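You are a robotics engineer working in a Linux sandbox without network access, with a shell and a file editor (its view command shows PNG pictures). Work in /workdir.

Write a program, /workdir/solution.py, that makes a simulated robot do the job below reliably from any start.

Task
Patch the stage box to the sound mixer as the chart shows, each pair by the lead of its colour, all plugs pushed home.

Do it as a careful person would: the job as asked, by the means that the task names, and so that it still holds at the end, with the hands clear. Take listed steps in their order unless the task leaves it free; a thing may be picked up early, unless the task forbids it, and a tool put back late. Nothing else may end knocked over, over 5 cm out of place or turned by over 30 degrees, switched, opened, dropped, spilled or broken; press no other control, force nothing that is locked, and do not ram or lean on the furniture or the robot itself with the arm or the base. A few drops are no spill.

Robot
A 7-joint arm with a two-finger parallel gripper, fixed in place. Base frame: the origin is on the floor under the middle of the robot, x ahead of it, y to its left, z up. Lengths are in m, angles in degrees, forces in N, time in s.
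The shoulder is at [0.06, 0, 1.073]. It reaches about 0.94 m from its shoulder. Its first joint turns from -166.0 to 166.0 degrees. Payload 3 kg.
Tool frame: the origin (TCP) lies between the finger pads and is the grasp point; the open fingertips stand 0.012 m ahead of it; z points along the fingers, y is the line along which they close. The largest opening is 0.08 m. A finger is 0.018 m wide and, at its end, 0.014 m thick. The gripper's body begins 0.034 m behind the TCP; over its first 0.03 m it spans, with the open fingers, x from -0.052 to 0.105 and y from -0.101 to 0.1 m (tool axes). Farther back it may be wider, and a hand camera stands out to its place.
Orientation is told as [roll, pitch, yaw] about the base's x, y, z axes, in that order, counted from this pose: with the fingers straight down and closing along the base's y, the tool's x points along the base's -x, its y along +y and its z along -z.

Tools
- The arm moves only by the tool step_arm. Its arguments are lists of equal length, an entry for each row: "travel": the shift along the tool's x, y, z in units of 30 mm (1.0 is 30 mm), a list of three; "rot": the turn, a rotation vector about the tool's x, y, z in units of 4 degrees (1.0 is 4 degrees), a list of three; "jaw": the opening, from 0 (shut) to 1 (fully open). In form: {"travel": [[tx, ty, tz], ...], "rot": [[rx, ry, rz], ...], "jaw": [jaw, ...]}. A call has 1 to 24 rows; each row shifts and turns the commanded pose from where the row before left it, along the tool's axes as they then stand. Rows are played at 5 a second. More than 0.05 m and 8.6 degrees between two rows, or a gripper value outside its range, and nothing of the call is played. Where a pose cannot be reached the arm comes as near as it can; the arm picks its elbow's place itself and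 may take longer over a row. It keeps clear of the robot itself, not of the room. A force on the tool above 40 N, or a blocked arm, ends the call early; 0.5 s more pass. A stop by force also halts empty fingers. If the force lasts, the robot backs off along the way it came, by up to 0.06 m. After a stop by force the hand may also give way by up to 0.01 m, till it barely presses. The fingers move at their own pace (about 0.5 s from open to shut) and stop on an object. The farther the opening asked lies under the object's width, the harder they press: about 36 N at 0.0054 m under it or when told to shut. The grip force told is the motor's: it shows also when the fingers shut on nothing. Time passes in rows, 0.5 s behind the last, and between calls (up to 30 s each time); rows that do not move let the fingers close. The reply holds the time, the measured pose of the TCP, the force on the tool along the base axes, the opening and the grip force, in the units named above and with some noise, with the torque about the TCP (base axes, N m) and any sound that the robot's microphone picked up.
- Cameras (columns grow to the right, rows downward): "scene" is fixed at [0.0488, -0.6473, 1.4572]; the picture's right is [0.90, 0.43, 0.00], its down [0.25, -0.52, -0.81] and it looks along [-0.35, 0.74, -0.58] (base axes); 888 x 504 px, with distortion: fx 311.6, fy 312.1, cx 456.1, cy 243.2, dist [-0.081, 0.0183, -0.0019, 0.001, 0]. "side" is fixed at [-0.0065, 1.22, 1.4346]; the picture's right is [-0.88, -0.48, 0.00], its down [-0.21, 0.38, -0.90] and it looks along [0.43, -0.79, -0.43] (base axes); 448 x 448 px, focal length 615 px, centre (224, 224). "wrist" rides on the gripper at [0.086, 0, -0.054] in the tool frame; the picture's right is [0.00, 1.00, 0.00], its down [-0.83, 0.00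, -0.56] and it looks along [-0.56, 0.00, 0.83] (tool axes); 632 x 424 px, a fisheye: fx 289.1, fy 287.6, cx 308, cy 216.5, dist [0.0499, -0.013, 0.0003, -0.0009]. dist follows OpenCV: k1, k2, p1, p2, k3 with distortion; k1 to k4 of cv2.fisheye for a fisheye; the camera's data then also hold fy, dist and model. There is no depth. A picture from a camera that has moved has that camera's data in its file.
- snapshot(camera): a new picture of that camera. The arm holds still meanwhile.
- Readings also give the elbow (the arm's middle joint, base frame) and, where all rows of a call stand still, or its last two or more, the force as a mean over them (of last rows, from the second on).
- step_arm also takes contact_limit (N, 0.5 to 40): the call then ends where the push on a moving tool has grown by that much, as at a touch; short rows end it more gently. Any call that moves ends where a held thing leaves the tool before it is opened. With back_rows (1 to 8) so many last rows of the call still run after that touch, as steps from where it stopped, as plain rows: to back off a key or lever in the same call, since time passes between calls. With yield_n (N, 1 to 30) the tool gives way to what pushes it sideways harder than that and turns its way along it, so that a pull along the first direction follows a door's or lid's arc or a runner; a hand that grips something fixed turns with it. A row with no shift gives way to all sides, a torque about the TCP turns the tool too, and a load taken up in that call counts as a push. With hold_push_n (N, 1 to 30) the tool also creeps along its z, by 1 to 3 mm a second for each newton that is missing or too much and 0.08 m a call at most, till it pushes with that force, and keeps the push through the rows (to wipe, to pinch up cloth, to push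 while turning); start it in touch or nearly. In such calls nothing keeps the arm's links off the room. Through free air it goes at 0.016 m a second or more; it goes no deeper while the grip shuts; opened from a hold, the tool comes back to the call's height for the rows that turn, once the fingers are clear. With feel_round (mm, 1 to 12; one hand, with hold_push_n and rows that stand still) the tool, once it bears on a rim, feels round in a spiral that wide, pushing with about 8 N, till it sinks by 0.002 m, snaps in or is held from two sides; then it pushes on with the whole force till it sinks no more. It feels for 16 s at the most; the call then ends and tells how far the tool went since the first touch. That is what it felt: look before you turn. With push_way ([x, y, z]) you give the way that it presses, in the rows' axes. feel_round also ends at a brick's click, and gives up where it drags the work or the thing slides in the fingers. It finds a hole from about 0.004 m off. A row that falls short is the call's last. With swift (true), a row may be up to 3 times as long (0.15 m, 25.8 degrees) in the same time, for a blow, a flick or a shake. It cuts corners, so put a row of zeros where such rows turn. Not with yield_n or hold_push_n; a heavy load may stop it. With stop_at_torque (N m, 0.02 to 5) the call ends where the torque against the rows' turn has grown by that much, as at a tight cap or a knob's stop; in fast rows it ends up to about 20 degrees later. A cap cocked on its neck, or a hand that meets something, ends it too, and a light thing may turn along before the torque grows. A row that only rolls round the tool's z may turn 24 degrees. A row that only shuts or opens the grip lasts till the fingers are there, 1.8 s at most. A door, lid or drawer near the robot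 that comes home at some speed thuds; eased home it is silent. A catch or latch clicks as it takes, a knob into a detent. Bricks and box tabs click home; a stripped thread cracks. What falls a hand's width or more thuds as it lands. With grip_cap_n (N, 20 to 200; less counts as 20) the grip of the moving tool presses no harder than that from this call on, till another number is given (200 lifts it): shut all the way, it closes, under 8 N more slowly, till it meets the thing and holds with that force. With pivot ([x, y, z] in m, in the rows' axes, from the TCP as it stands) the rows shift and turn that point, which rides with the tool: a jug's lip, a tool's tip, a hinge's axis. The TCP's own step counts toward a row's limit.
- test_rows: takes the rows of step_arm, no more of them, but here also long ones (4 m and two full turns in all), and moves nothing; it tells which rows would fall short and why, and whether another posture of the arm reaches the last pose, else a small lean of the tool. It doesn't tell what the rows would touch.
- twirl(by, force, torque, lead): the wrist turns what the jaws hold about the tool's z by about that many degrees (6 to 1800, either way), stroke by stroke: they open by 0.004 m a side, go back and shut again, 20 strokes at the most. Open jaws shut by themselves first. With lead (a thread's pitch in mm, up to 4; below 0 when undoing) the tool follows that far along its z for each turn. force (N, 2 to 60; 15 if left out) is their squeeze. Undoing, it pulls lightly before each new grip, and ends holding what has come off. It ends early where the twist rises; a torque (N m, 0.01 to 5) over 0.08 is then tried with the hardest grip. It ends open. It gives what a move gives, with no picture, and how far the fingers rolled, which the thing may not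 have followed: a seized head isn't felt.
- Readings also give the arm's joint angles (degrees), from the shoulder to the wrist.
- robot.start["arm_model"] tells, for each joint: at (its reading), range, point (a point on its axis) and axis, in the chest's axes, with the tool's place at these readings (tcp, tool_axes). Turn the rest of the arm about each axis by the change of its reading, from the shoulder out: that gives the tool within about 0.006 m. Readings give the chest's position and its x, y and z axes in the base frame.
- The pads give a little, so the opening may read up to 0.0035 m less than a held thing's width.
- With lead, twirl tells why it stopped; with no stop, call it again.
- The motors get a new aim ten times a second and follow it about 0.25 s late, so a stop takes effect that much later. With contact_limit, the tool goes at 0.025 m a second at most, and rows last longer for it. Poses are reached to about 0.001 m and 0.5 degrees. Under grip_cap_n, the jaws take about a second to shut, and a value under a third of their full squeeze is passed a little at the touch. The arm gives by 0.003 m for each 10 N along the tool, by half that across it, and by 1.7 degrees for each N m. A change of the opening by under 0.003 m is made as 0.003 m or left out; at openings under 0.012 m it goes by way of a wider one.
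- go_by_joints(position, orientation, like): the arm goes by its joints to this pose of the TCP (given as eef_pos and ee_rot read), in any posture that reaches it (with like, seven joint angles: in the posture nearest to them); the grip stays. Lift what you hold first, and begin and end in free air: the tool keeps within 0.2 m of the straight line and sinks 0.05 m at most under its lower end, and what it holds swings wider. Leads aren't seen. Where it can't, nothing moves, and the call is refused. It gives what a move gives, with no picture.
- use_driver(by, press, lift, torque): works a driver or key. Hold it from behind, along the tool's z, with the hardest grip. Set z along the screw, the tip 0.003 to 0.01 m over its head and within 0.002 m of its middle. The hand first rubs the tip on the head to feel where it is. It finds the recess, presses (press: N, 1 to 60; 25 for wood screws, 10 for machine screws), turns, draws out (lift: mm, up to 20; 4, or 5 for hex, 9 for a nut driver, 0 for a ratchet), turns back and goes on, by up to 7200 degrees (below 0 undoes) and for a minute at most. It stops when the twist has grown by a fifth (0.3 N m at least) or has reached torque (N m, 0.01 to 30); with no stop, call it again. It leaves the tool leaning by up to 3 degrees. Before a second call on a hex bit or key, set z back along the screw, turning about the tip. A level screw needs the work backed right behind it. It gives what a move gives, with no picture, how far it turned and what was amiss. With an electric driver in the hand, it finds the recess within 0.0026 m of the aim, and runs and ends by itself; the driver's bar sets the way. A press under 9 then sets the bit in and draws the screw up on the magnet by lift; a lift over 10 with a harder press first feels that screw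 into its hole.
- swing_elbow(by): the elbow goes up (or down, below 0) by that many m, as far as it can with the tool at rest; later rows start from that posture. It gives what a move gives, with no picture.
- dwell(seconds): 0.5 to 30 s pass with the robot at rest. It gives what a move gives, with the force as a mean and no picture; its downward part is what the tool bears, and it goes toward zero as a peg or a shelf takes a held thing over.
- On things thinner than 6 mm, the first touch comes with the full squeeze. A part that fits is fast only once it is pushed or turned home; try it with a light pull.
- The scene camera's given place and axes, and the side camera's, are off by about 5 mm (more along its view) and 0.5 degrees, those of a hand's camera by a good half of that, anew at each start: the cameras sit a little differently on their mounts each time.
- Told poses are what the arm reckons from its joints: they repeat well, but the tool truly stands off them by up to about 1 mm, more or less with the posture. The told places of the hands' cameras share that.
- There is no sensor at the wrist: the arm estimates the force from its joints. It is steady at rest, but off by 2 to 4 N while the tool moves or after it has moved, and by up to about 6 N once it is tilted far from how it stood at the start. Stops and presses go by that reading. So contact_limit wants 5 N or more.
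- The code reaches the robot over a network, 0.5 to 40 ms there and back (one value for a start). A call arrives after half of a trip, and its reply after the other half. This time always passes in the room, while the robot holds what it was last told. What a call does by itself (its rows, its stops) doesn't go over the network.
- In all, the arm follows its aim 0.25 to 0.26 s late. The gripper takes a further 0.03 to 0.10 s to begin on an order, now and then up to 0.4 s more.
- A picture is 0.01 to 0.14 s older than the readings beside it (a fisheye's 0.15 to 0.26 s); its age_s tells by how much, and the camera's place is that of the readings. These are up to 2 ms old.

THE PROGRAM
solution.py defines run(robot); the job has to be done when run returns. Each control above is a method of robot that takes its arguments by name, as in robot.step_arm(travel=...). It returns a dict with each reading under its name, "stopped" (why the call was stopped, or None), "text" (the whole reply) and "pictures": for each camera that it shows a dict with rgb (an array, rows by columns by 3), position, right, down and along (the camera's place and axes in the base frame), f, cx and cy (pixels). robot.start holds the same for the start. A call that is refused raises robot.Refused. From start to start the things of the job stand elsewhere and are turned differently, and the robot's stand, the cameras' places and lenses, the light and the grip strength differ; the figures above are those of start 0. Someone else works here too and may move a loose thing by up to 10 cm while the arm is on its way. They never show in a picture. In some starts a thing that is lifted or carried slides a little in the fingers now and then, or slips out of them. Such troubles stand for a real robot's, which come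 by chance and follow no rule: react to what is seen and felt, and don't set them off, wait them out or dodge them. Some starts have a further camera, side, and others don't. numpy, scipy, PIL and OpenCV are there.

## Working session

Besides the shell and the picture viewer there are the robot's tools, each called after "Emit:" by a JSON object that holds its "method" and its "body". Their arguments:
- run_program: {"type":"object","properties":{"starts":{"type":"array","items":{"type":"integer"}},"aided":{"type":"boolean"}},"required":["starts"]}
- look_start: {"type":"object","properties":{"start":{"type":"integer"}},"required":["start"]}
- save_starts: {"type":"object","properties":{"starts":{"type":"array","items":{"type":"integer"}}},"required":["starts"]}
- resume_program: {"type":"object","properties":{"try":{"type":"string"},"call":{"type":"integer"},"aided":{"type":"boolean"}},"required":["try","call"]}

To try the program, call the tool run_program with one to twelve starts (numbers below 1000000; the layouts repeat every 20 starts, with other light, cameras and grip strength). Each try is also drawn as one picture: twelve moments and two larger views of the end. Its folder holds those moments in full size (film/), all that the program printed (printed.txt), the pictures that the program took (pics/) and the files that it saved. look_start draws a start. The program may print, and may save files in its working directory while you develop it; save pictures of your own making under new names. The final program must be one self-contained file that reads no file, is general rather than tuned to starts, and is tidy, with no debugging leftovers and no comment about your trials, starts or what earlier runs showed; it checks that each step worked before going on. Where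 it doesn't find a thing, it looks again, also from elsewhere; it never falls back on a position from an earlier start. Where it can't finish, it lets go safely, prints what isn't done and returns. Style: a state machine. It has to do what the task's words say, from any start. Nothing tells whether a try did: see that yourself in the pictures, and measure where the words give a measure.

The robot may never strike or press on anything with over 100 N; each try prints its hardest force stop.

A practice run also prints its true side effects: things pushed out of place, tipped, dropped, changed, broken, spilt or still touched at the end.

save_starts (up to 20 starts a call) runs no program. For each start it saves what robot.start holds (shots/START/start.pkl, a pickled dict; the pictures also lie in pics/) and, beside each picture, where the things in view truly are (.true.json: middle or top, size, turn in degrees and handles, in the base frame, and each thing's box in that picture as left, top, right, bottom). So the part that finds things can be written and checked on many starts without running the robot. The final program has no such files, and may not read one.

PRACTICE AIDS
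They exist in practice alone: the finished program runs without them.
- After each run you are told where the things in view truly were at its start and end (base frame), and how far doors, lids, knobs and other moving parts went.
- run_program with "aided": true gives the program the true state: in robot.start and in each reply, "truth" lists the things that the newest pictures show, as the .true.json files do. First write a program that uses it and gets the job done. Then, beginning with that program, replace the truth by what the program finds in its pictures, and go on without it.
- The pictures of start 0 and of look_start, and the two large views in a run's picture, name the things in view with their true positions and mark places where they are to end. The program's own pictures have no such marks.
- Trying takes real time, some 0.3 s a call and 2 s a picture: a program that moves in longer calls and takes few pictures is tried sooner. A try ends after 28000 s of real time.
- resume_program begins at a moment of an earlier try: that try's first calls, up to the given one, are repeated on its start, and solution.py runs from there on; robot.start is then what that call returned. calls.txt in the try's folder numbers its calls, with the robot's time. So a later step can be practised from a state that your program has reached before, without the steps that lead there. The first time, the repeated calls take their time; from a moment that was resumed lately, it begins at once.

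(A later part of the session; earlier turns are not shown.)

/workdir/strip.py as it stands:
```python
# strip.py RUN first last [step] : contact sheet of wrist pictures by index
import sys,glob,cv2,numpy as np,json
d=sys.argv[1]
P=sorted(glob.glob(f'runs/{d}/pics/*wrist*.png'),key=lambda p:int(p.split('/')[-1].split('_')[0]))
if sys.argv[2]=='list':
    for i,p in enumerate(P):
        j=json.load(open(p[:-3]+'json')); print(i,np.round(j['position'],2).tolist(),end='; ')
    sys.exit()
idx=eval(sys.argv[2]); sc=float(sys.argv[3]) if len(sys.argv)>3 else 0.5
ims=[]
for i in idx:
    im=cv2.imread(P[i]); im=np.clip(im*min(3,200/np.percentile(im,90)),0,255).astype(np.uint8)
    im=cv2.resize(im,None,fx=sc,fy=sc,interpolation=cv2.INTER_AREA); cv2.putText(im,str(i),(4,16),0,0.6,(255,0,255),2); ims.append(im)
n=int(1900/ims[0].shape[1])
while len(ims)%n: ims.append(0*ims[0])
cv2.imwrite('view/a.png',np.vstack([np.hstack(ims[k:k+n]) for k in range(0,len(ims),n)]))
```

View /workdir/view/a.png

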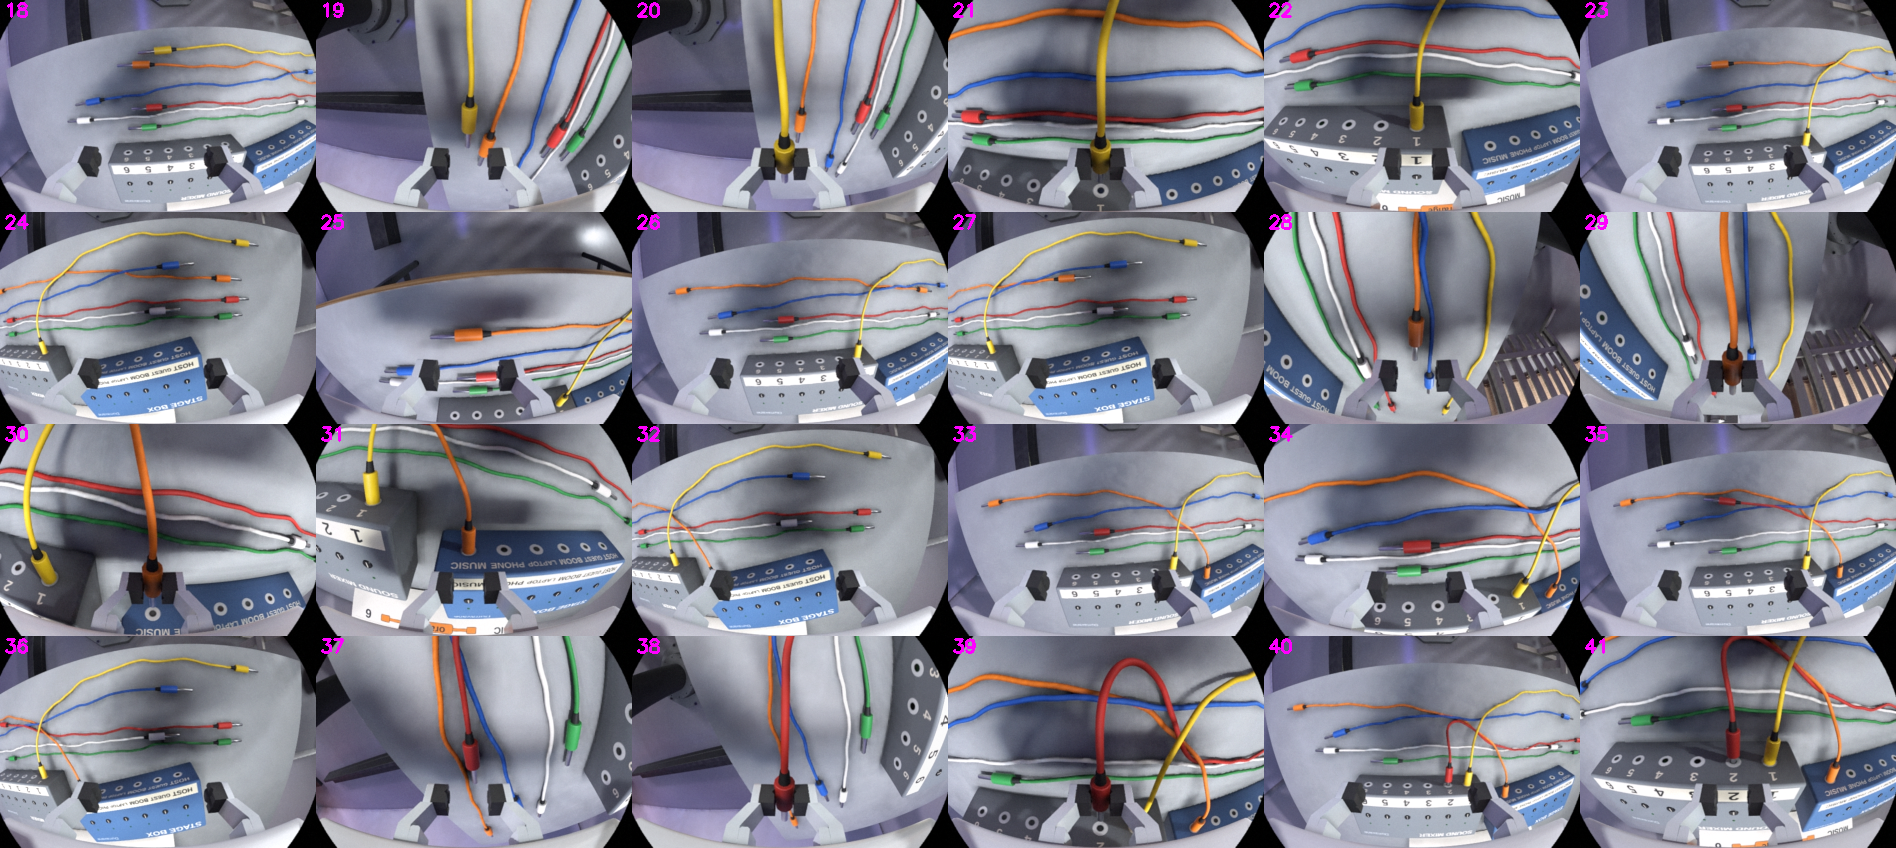

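```bash
cd /workdir; python3 strip.py 044_start1103 "range(41,53)" 0.75; ls runs/044_start1103/pics | grep png | sed -n 43,56p | tr '\n' ' '; sed -n '228,320p' runs/044_start1103/calls.txt | awk '{printf "%s:%s%s ", $1,$2,($4=="snapshot"?"P":"")}'; echo; for f in runs/03[3-9]_*/trace.txt runs/04*/trace.txt; do grep -q "^press" $f && { echo "== $f"; awk '/^insert/{ins=$0; getline a; while (a !~ /push from/ && a !~ /^[a-z]/) getline a; ip=a} /^press/{p=1; if(ip!="")print "   INS", substr(ip,1,60), substr(ip,length(ip)-70); ip=""; print $1,$2,$3} p&&/stroke|push from|track|gap/{print substr($0,1,200)} /^scan/{p=0}' $f; }; done | head -150
```

```text
252_wrist.png 255_wrist.png 275_wrist.png 278_wrist.png 299_wrist.png 303_wrist.png 307_wrist.png 310_wrist.png 313_wrist.png 329_wrist.png 333_wrist.png 336_wrist.png 341_wrist.png 345_wrist.png 228:324.1 229:324.9 230:325.7 231:326.9 232:328.0 233:328.9 234:330.6 235:334.0 236:335.3 237:336.1 238:336.1P 239:338.0 240:339.1 241:339.1P 242:340.8 243:343.4 244:344.7 245:345.6 246:346.4 247:347.1 248:347.8 249:348.5 250:349.3 251:350.0 252:350.7 253:351.6 254:352.8 255:354.1 256:355.0 257:356.7 258:360.1 259:361.4 260:362.2 261:362.2P 262:367.5 263:368.6 264:368.7P 265:370.7 266:372.5 267:373.2 268:373.2P 269:376.9 270:378.4 271:378.4P 272:380.6 273:381.9 274:381.9P 275:383.5 276:384.6 277:387.0 278:388.5 279:389.5 280:391.9 281:393.4 282:394.6 283:396.3 284:397.6 285:399.9 286:403.6 287:404.9 288:405.6 289:405.6P 290:409.8 291:411.3 292:411.3P 293:415.0 294:416.6 295:416.6P 296:418.0 297:420.5 298:421.8 299:425.9 300:425.9P 301:429.5 302:432.2 303:432.2P 304:433.7 305:434.6 306:437.7 307:439.7 308:440.4 309:441.1 310:441.9 311:442.6 312:443.3 313:444.1 314:444.8 315:445.5 316:446.2 317:447.0 318:448.7 319:449.9 320:451.6 
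== runs/033_start201/trace.txt
   INS   push from 19.2 way 14.3 most 19 stiff True: -0.1/4 -0.1/7  ue: -0.1/4 -0.1/7 -0.1/10 -0.1/13 0.4/14 1.1/17 1.4/19 2.3/21 grip 37.2
press ('yellow', 1)
  push from 0.0 way 14.6 most 14 stiff True: 0.4/4 0.4/7 0.5/10 0.5/14 0.6/16 grip 0.0
  stroke 12.1 heard=
  track [[-1.4, -6.2], [-1.5, -0.1]]
  gap ('yellow', 1) 5.1 heard=
press ('yellow', 1)
  push from 0.0 way 9.1 most 14 stiff True: 1.0/1 1.3/3 1.4/8 1.6/11 1.6/14 grip 0.2
  stroke 13.3 heard=snap
  push from 0.0 way 9.1 most 14 stiff False: 0.0/13 0.1/16 1.4/14 grip 0.0
  track [[-1.9, -11.0], [-2.2, -0.5]]
  gap ('yellow', 1) 1.1 heard=snap
== runs/033_start205/trace.txt
   INS   push from 18.6 way 14.9 most 19 stiff False: 0.0/2 0.0/5 0 5 6.8/15 8.1/16 8.4/17 9.9/18 10.9/17 12.4/16 14.1/16 15.2/16 grip 24.7
press ('red', 0)
  push from 0.0 way 9.5 most 14 stiff True: 1.3/3 1.5/7 1.4/10 1.4/13 1.5/15 grip 0.0
  stroke 15.0 heard=snap
  push from 0.0 way 9.5 most 14 stiff False: 0.1/8 0.2/11 0.3/15 grip 0.0
  track [[-2.2, -11.2], [-2.5, -0.7]]
  gap ('red', 0) 0.9 heard=snap
== runs/033_start210/trace.txt
   INS   push from 18.4 way 15.1 most 19 stiff False: 0.0/3 0.0/10   7.6/16 8.0/17 9.0/18 10.7/16 11.7/18 13.2/18 14.4/17 15.5/18 grip 39.5
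press ('red', 0)
  push from 0.0 way 12.6 most 14 stiff True: 0.5/5 0.6/9 0.7/12 1.4/13 2.2/14 3.9/11 4.1/14 6.2/14 grip 1.5
  stroke 14.9 heard=snap
  push from 0.0 way 12.6 most 14 stiff False: 0.1/5 0.4/10 0.5/13 grip 2.2
  track [[-2.7, -12.6], [-3.0, -0.9]]
  gap ('red', 0) 0.6 heard=snap
== runs/033_start217/trace.txt
   INS   push from 17.7 way 15.8 most 19 stiff False: 0.0/3 0.1/6 0 8.7/14 9.1/17 10.3/17 12.1/17 12.8/16 13.7/18 15.6/16 16.2/18 grip 22.8
press ('red', 0)
  push from 0.0 way 11.2 most 14 stiff True: 0.2/8 0.5/10 0.6/12 0.7/14 grip 1.6
  stroke 15.1 heard=snap
  push from 0.0 way 11.2 most 14 stiff False: 0.3/7 0.5/10 0.6/13 grip 1.4
  track [[-2.9, -9.6], [-3.2, -0.0]]
  gap ('red', 0) 2.2 heard=snap
== runs/035_start212/trace.txt
   INS   push from 18.7 way 14.8 most 19 stiff False: 0.7/13 2.2/14 7.4/12 7.9/16 9.2/16 10.1/16 11.8/14 12.0/16 13.5/15 15.4/18* grip 33.9
press ('orange', 1)
  push from 0.0 way 6.9 most 19 stiff False: 1.3/-1 1.7/1 1.8/5 1.8/8 2.0/10 2.1/13 3.2/16 3.3/17 6.0/14 6.0/17 7.4/18 grip 0.6
  track [[1.1, 0.1], [1.1, -4.2]]
  gap ('orange', 1) 1.7 heard=
== runs/035_start214/trace.txt
   INS   push from 19.7 way 13.8 most 19 stiff False: 1.1/13 1.4/15 7.9/15 8.5/15 9.2/16 11.1/15 11.5/16 13.0/15 13.8/15 15.0/13* grip 27.0
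press ('red', 0)
  push from 0.0 way 5.8 most 19 stiff False: 0.4/2 0.6/6 0.7/9 0.7/12 0.9/14 2.4/13 3.2/14 5.3/11 5.4/13 7.5/14 grip 1.0
  track [[-2.4, -5.6], [-2.5, 0.1]]
  gap ('red', 0) 0.8 heard=
== runs/036_start1000/trace.txt
   INS   push from 20.3 way 13.2 most 24 stiff False: 0.0/1 0.0/5 0 3 5.5/14 7.0/16 8.6/16 9.7/16 11.1/14 11.2/14 12.1/15 14.2/13 grip 37.8
press ('blue', 1)
  push from 0.0 way 6.9 most 19 stiff False: 0.2/6 0.3/8 0.3/11 0.3/14 0.4/16 2.7/14* 2.7/17 4.2/18 5.1/18 grip 0.1
  track [[0.6, -1.0], [0.6, -2.3]]
  gap ('blue', 1) -0.2 heard=snap
== runs/036_start1002/trace.txt
   INS   push from 20.5 way 13.0 most 19 stiff True: 0.4/19 0.4/19    push from 20.5 way 13.0 most 19 stiff True: 0.4/19 0.4/19 grip 28.0
press ('orange', 0)
  push from 0.0 way 14.2 most 14 stiff True: 0.2/5 0.3/9 0.3/12 0.4/15 grip 0.0
  stroke 14.2 heard=snap
  push from 0.0 way 14.2 most 14 stiff False: 0.1/13 0.1/17 0.1/20 grip 0.0
  track [[0.7, -0.1], [0.7, -4.5]]
  gap ('orange', 0) 0.6 heard=snap
== runs/036_start1003/trace.txt
   INS   push from 19.9 way 13.6 most 19 stiff True: -0.1/5 0.0/13  y 13.6 most 19 stiff True: -0.1/5 0.0/13 0.1/16 0.5/17 0.8/19 grip 27.1
press ('red', 0)
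  push from 0.0 way 14.4 most 14 stiff True: 1.2/3 1.4/5 1.5/9 1.6/14 2.5/14 grip 9.1
  stroke 15.1 heard=
  push from 0.0 way 14.4 most 14 stiff True: 0.0/5 0.4/11 0.4/12 0.7/15 grip 3.0
  stroke 16.2 heard=snap
  push from 0.0 way 14.4 most 19 stiff False: 0.1/5 0.1/9 0.1/13 grip 16.1
  track [[-4.7, -21.4], [-5.8, -0.1]]
  gap ('red', 0) 0.7 heard=snap
== runs/036_start1004/trace.txt
   INS   push from 21.1 way 12.4 most 19 stiff False: 0.5/11 0.6/11 3 4.8/12 6.3/12 7.5/11 9.2/11 10.0/11 10.8/13 12.1/13 13.5/14 grip 37.1
press ('red', 0)
  push from 0.0 way 8.1 most 14 stiff False: 0.9/-4 1.5/-2 1.6/2 1.6/6 1.7/9 2.8/9 3.8/10 4.4/11 6.1/10* 6.2/12 8.2/10 grip 0.7
  track [[-1.6, -4.0], [-1.6, 0.3]]
  gap ('red', 0) 1.7 heard=snap
== runs/036_start1006/trace.txt
   INS   push from 19.0 way 14.5 most 19 stiff False: 1.1/13 2.6/13  4.7/13 6.2/12 7.2/12 8.7/12 10.4/11* 10.6/13 11.1/16 11.0/20 grip 38.6
press ('orange', 0)
  push from 0.0 way 6.6 most 19 stiff True: 1.1/-1 1.8/0 2.6/2 2.7/5 2.8/9 2.8/11 2.8/16 3.0/20 grip 0.4
  gap ('orange', 0) 0.8 heard=
== runs/036_start1009/trace.txt
   INS   push from 19.8 way 13.7 most 19 stiff False: 0.0/2 0.0/6 0 9 5.7/19 7.3/17 8.7/17 9.8/19 11.2/17 12.2/17 13.6/18 14.4/19 grip 30.1
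press ('orange', 1)
  push from 0.0 way 14.3 most 14 stiff True: 0.9/-1 2.0/-0 2.1/5 2.2/9 2.3/12 2.3/15 grip 0.1
  stroke 15.7 heard=snap
  push from 0.0 way 14.3 most 14 stiff False: 0.3/4 0.4/7 0.7/10 grip 1.7
  track [[1.9, -0.2], [1.7, -7.6]]
  gap ('orange', 1) 0.7 heard=snap
== runs/038_start1018/trace.txt
   INS   push from 18.4 way 15.1 most 19 stiff True: 0.0/4 0.1/9 0. 1 most 19 stiff True: 0.0/4 0.1/9 0.1/12 0.3/16 0.6/17 1.3/19 grip 31.2
press ('red', 0)
  push from 0.0 way 14.7 most 14 stiff True: 1.2/0 1.6/2 1.7/6 1.8/10 1.9/13 2.0/18 grip 0.4
  stroke 15.8 heard=snap
  push from 0.0 way 14.7 most 14 stiff False: 0.1/9 0.1/14 0.2/19 grip 0.0
  track [[-1.2, -5.7], [-1.3, -0.0]]
  gap ('red', 0) -0.0 heard=snap
== runs/042_start1040/trace.txt
   INS   push from 18.6 way 14.9 most 19 stiff False: -0.1/6 -0.1/8  7.4/17 8.5/18 9.1/17 10.4/19 12.1/16 13.0/18 14.3/18 15.2/18 grip 39.2
press ('orange', 1)
  push from 0.0 way 12.4 most 14 stiff True: 1.1/-1 1.3/2 1.4/5 1.5/10 1.6/12 1.6/15 grip 0.2
  stroke 17.1 heard=
  push from 0.0 way 12.4 most 14 stiff True: 0.1/8 0.2/10 0.3/14 grip 0.5
  stroke 15.5 heard=snap
  push from 0.0 way 12.4 most 19 stiff False: 0.2/6 0.4/10 0.9/13 grip 19.4
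  track [[3.6, -1.8], [2.4, -24.0]]
  gap ('orange', 1) 0.2 heard=snap
== runs/042_start1041/trace.txt
   INS   push from 17.7 way 15.8 most 19 stiff True: 2.1/15 3.0/16  h from 17.7 way 15.8 most 19 stiff True: 2.1/15 3.0/16 4.3/20 grip 27.3
press ('red', 0)
  push from 0.0 way 14.7 most 14 stiff True: 0.1/3 0.3/9 0.3/12 0.3/14 grip 0.0
  stroke 16.1 heard=snap
  push from 0.0 way 14.7 most 14 stiff False: 0.1/7 0.2/9 0.3/13 grip 0.5
  track [[-1.7, -5.9], [-1.8, -0.2]]
  gap ('red', 0) 1.2 heard=snap
== runs/042_start1046/trace.txt
   INS   push from 16.1 way 17.4 most 19 stiff True: -0.1/3 0.0/7 -  stiff True: -0.1/3 0.0/7 -0.1/10 0.0/17 0.9/17 1.3/18 2.0/21 grip 32.3
press ('orange', 0)
  push from 0.0 way 15.8 most 14 stiff True: 1.6/1 1.7/4 1.9/6 1.9/9 2.0/12 2.1/15 grip 0.6
  stroke 15.2 heard=snap
  push from 0.0 way 15.8 most 14 stiff False: 0.0/12 0.1/14 0.1/17 grip 0.2
  track [[1.0, -0.5], [0.9, -6.1]]
  gap ('orange', 0) 2.7 heard=snap
== runs/042_start1047/trace.txt
   INS   push from 19.3 way 14.2 most 19 stiff False: 0.9/12 1.8/13  6.2/14 7.5/13 7.7/15 9.8/13 10.9/14 12.7/14 13.7/14 14.4/14* grip 27.9
press ('red', 0)
  push from 0.0 way 6.4 most 19 stiff False: 1.2/-1 1.5/3 1.6/6 1.7/11 1.9/14 3.2/14 3.2/15 4.5/14 5.7/14 6.9/14 grip 0.1
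  track [[-1.7, -4.2], [-1.7, 0.6]]
  gap ('red', 0) 2.2 heard=
== runs/042_start1074/trace.txt
   INS   push from 20.3 way 13.2 most 19 stiff True: 0.5/14 1.5/14   stiff True: 0.5/14 1.5/14 2.3/16 3.3/17 3.9/17 4.5/17 5.7/20 grip 34.6
press ('orange', 0)
  push from 0.0 way 10.0 most 14 stiff True: 1.3/1 1.5/4 1.7/7 1.7/10 1.8/13 1.8/19 grip 0.3
  stroke 7.5 heard=snap
  track [[0.2, 0.3], [0.2, -2.4]]
  gap ('orange', 0) 0.5 heard=snap
== runs/042_start1075/trace.txt
   INS   push from 19.0 way 14.5 most 19 stiff False: 1.1/13 2.2/14 8.1/15 9.9/14 10.7/15 12.0/17 12.5/18 14.2/16 14.3/18 16.9/14 grip 29.1
press ('red', 0)
  push from 0.0 way 11.4 most 14 stiff True: 1.0/1 1.2/3 1.3/7 1.6/11 1.7/13 2.8/14 grip 0.2
  stroke 14.6 heard=snap
  push from 0.0 way 11.4 most 14 stiff False: 0.2/8 0.3/12 0.3/15 grip 2.1
  track [[-3.4, -10.2], [-3.6, 0.3]]
  gap ('red', 0) 1.7 heard=snap
== runs/043_start316/trace.txt
   INS   push from 19.3 way 14.2 most 19 stiff True: 0.0/3 0.0/7 0. way 14.2 most 19 stiff True: 0.0/3 0.0/7 0.1/14 0.4/17 0.9/19 grip 24.9
press ('orange', 0)
```

View /workdir/view/a.png

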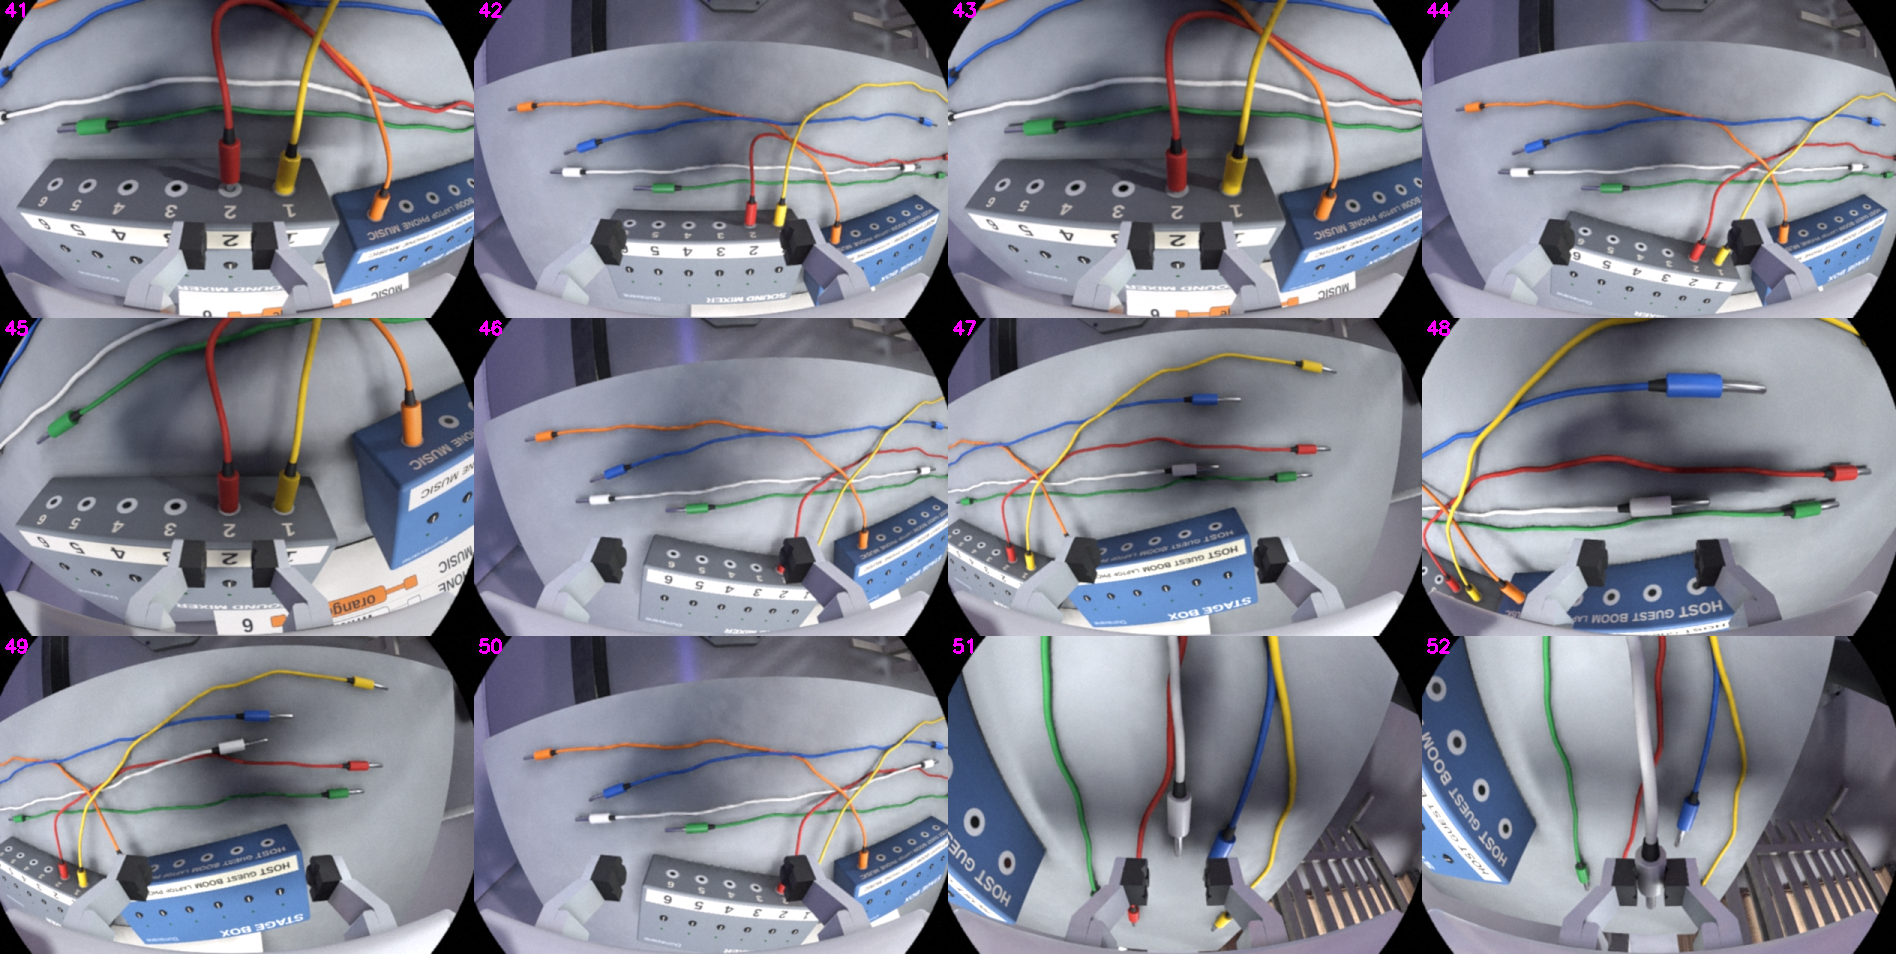

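```bash
cd /workdir && ls && wc -l src/*.py
```

```text
__pycache__
base_dev.py
cal.pkl
cam_dev.py
cand_044.py
chart_dev.py
common_dev.py
cordfirst.py
core.py
e1.py
e2.py
e3.py
e4.py
e40.py
e41.py
e42.py
e43.py
e44.py
e45.py
e46.py
e47.py
e48.py
e49.py
e5.py
e50.py
e51.py
e6.py
e7.py
e8.py
edit.py
ends.py
exp_head.py
exp_push.py
final_candidate.py
keep_debug_014.py
mk.sh
mkres.py
pics
pics.py
runs
scan_dev.py
shots
show.py
solution.py
src
src_bak_025
src_bak_030
src_bak_035
src_bak_037
src_bak_042
src_bak_044
start0
stress.py
strip.py
surveys.pkl
t1.py
t10.py
t11.py
t12.py
t13.py
t14.py
t15.py
t16.py
t17.py
t18.py
t19.py
t2.py
t20.py
t21.py
t22.py
t23.py
t24.py
t25.py
t26.py
t27.py
t28.py
t29.py
t3.py
t30.py
t31.py
t32.py
t33.py
t34.py
t36.py
t37.py
t38.py
t39.py
t4.py
t40.py
t41.py
t42.py
t43.py
t44.py
t5.py
t6.py
t7.py
t8.py
t9.py
tr.sh
view
x_pinch.py
   321 src/a_head.py
   223 src/b_boxes.py
   115 src/c_chart.py
   225 src/d_plugs.py
   137 src/e_arm.py
   306 src/f_room.py
   588 src/g_job.py
   112 src/z_debug.py
  2027 total
```

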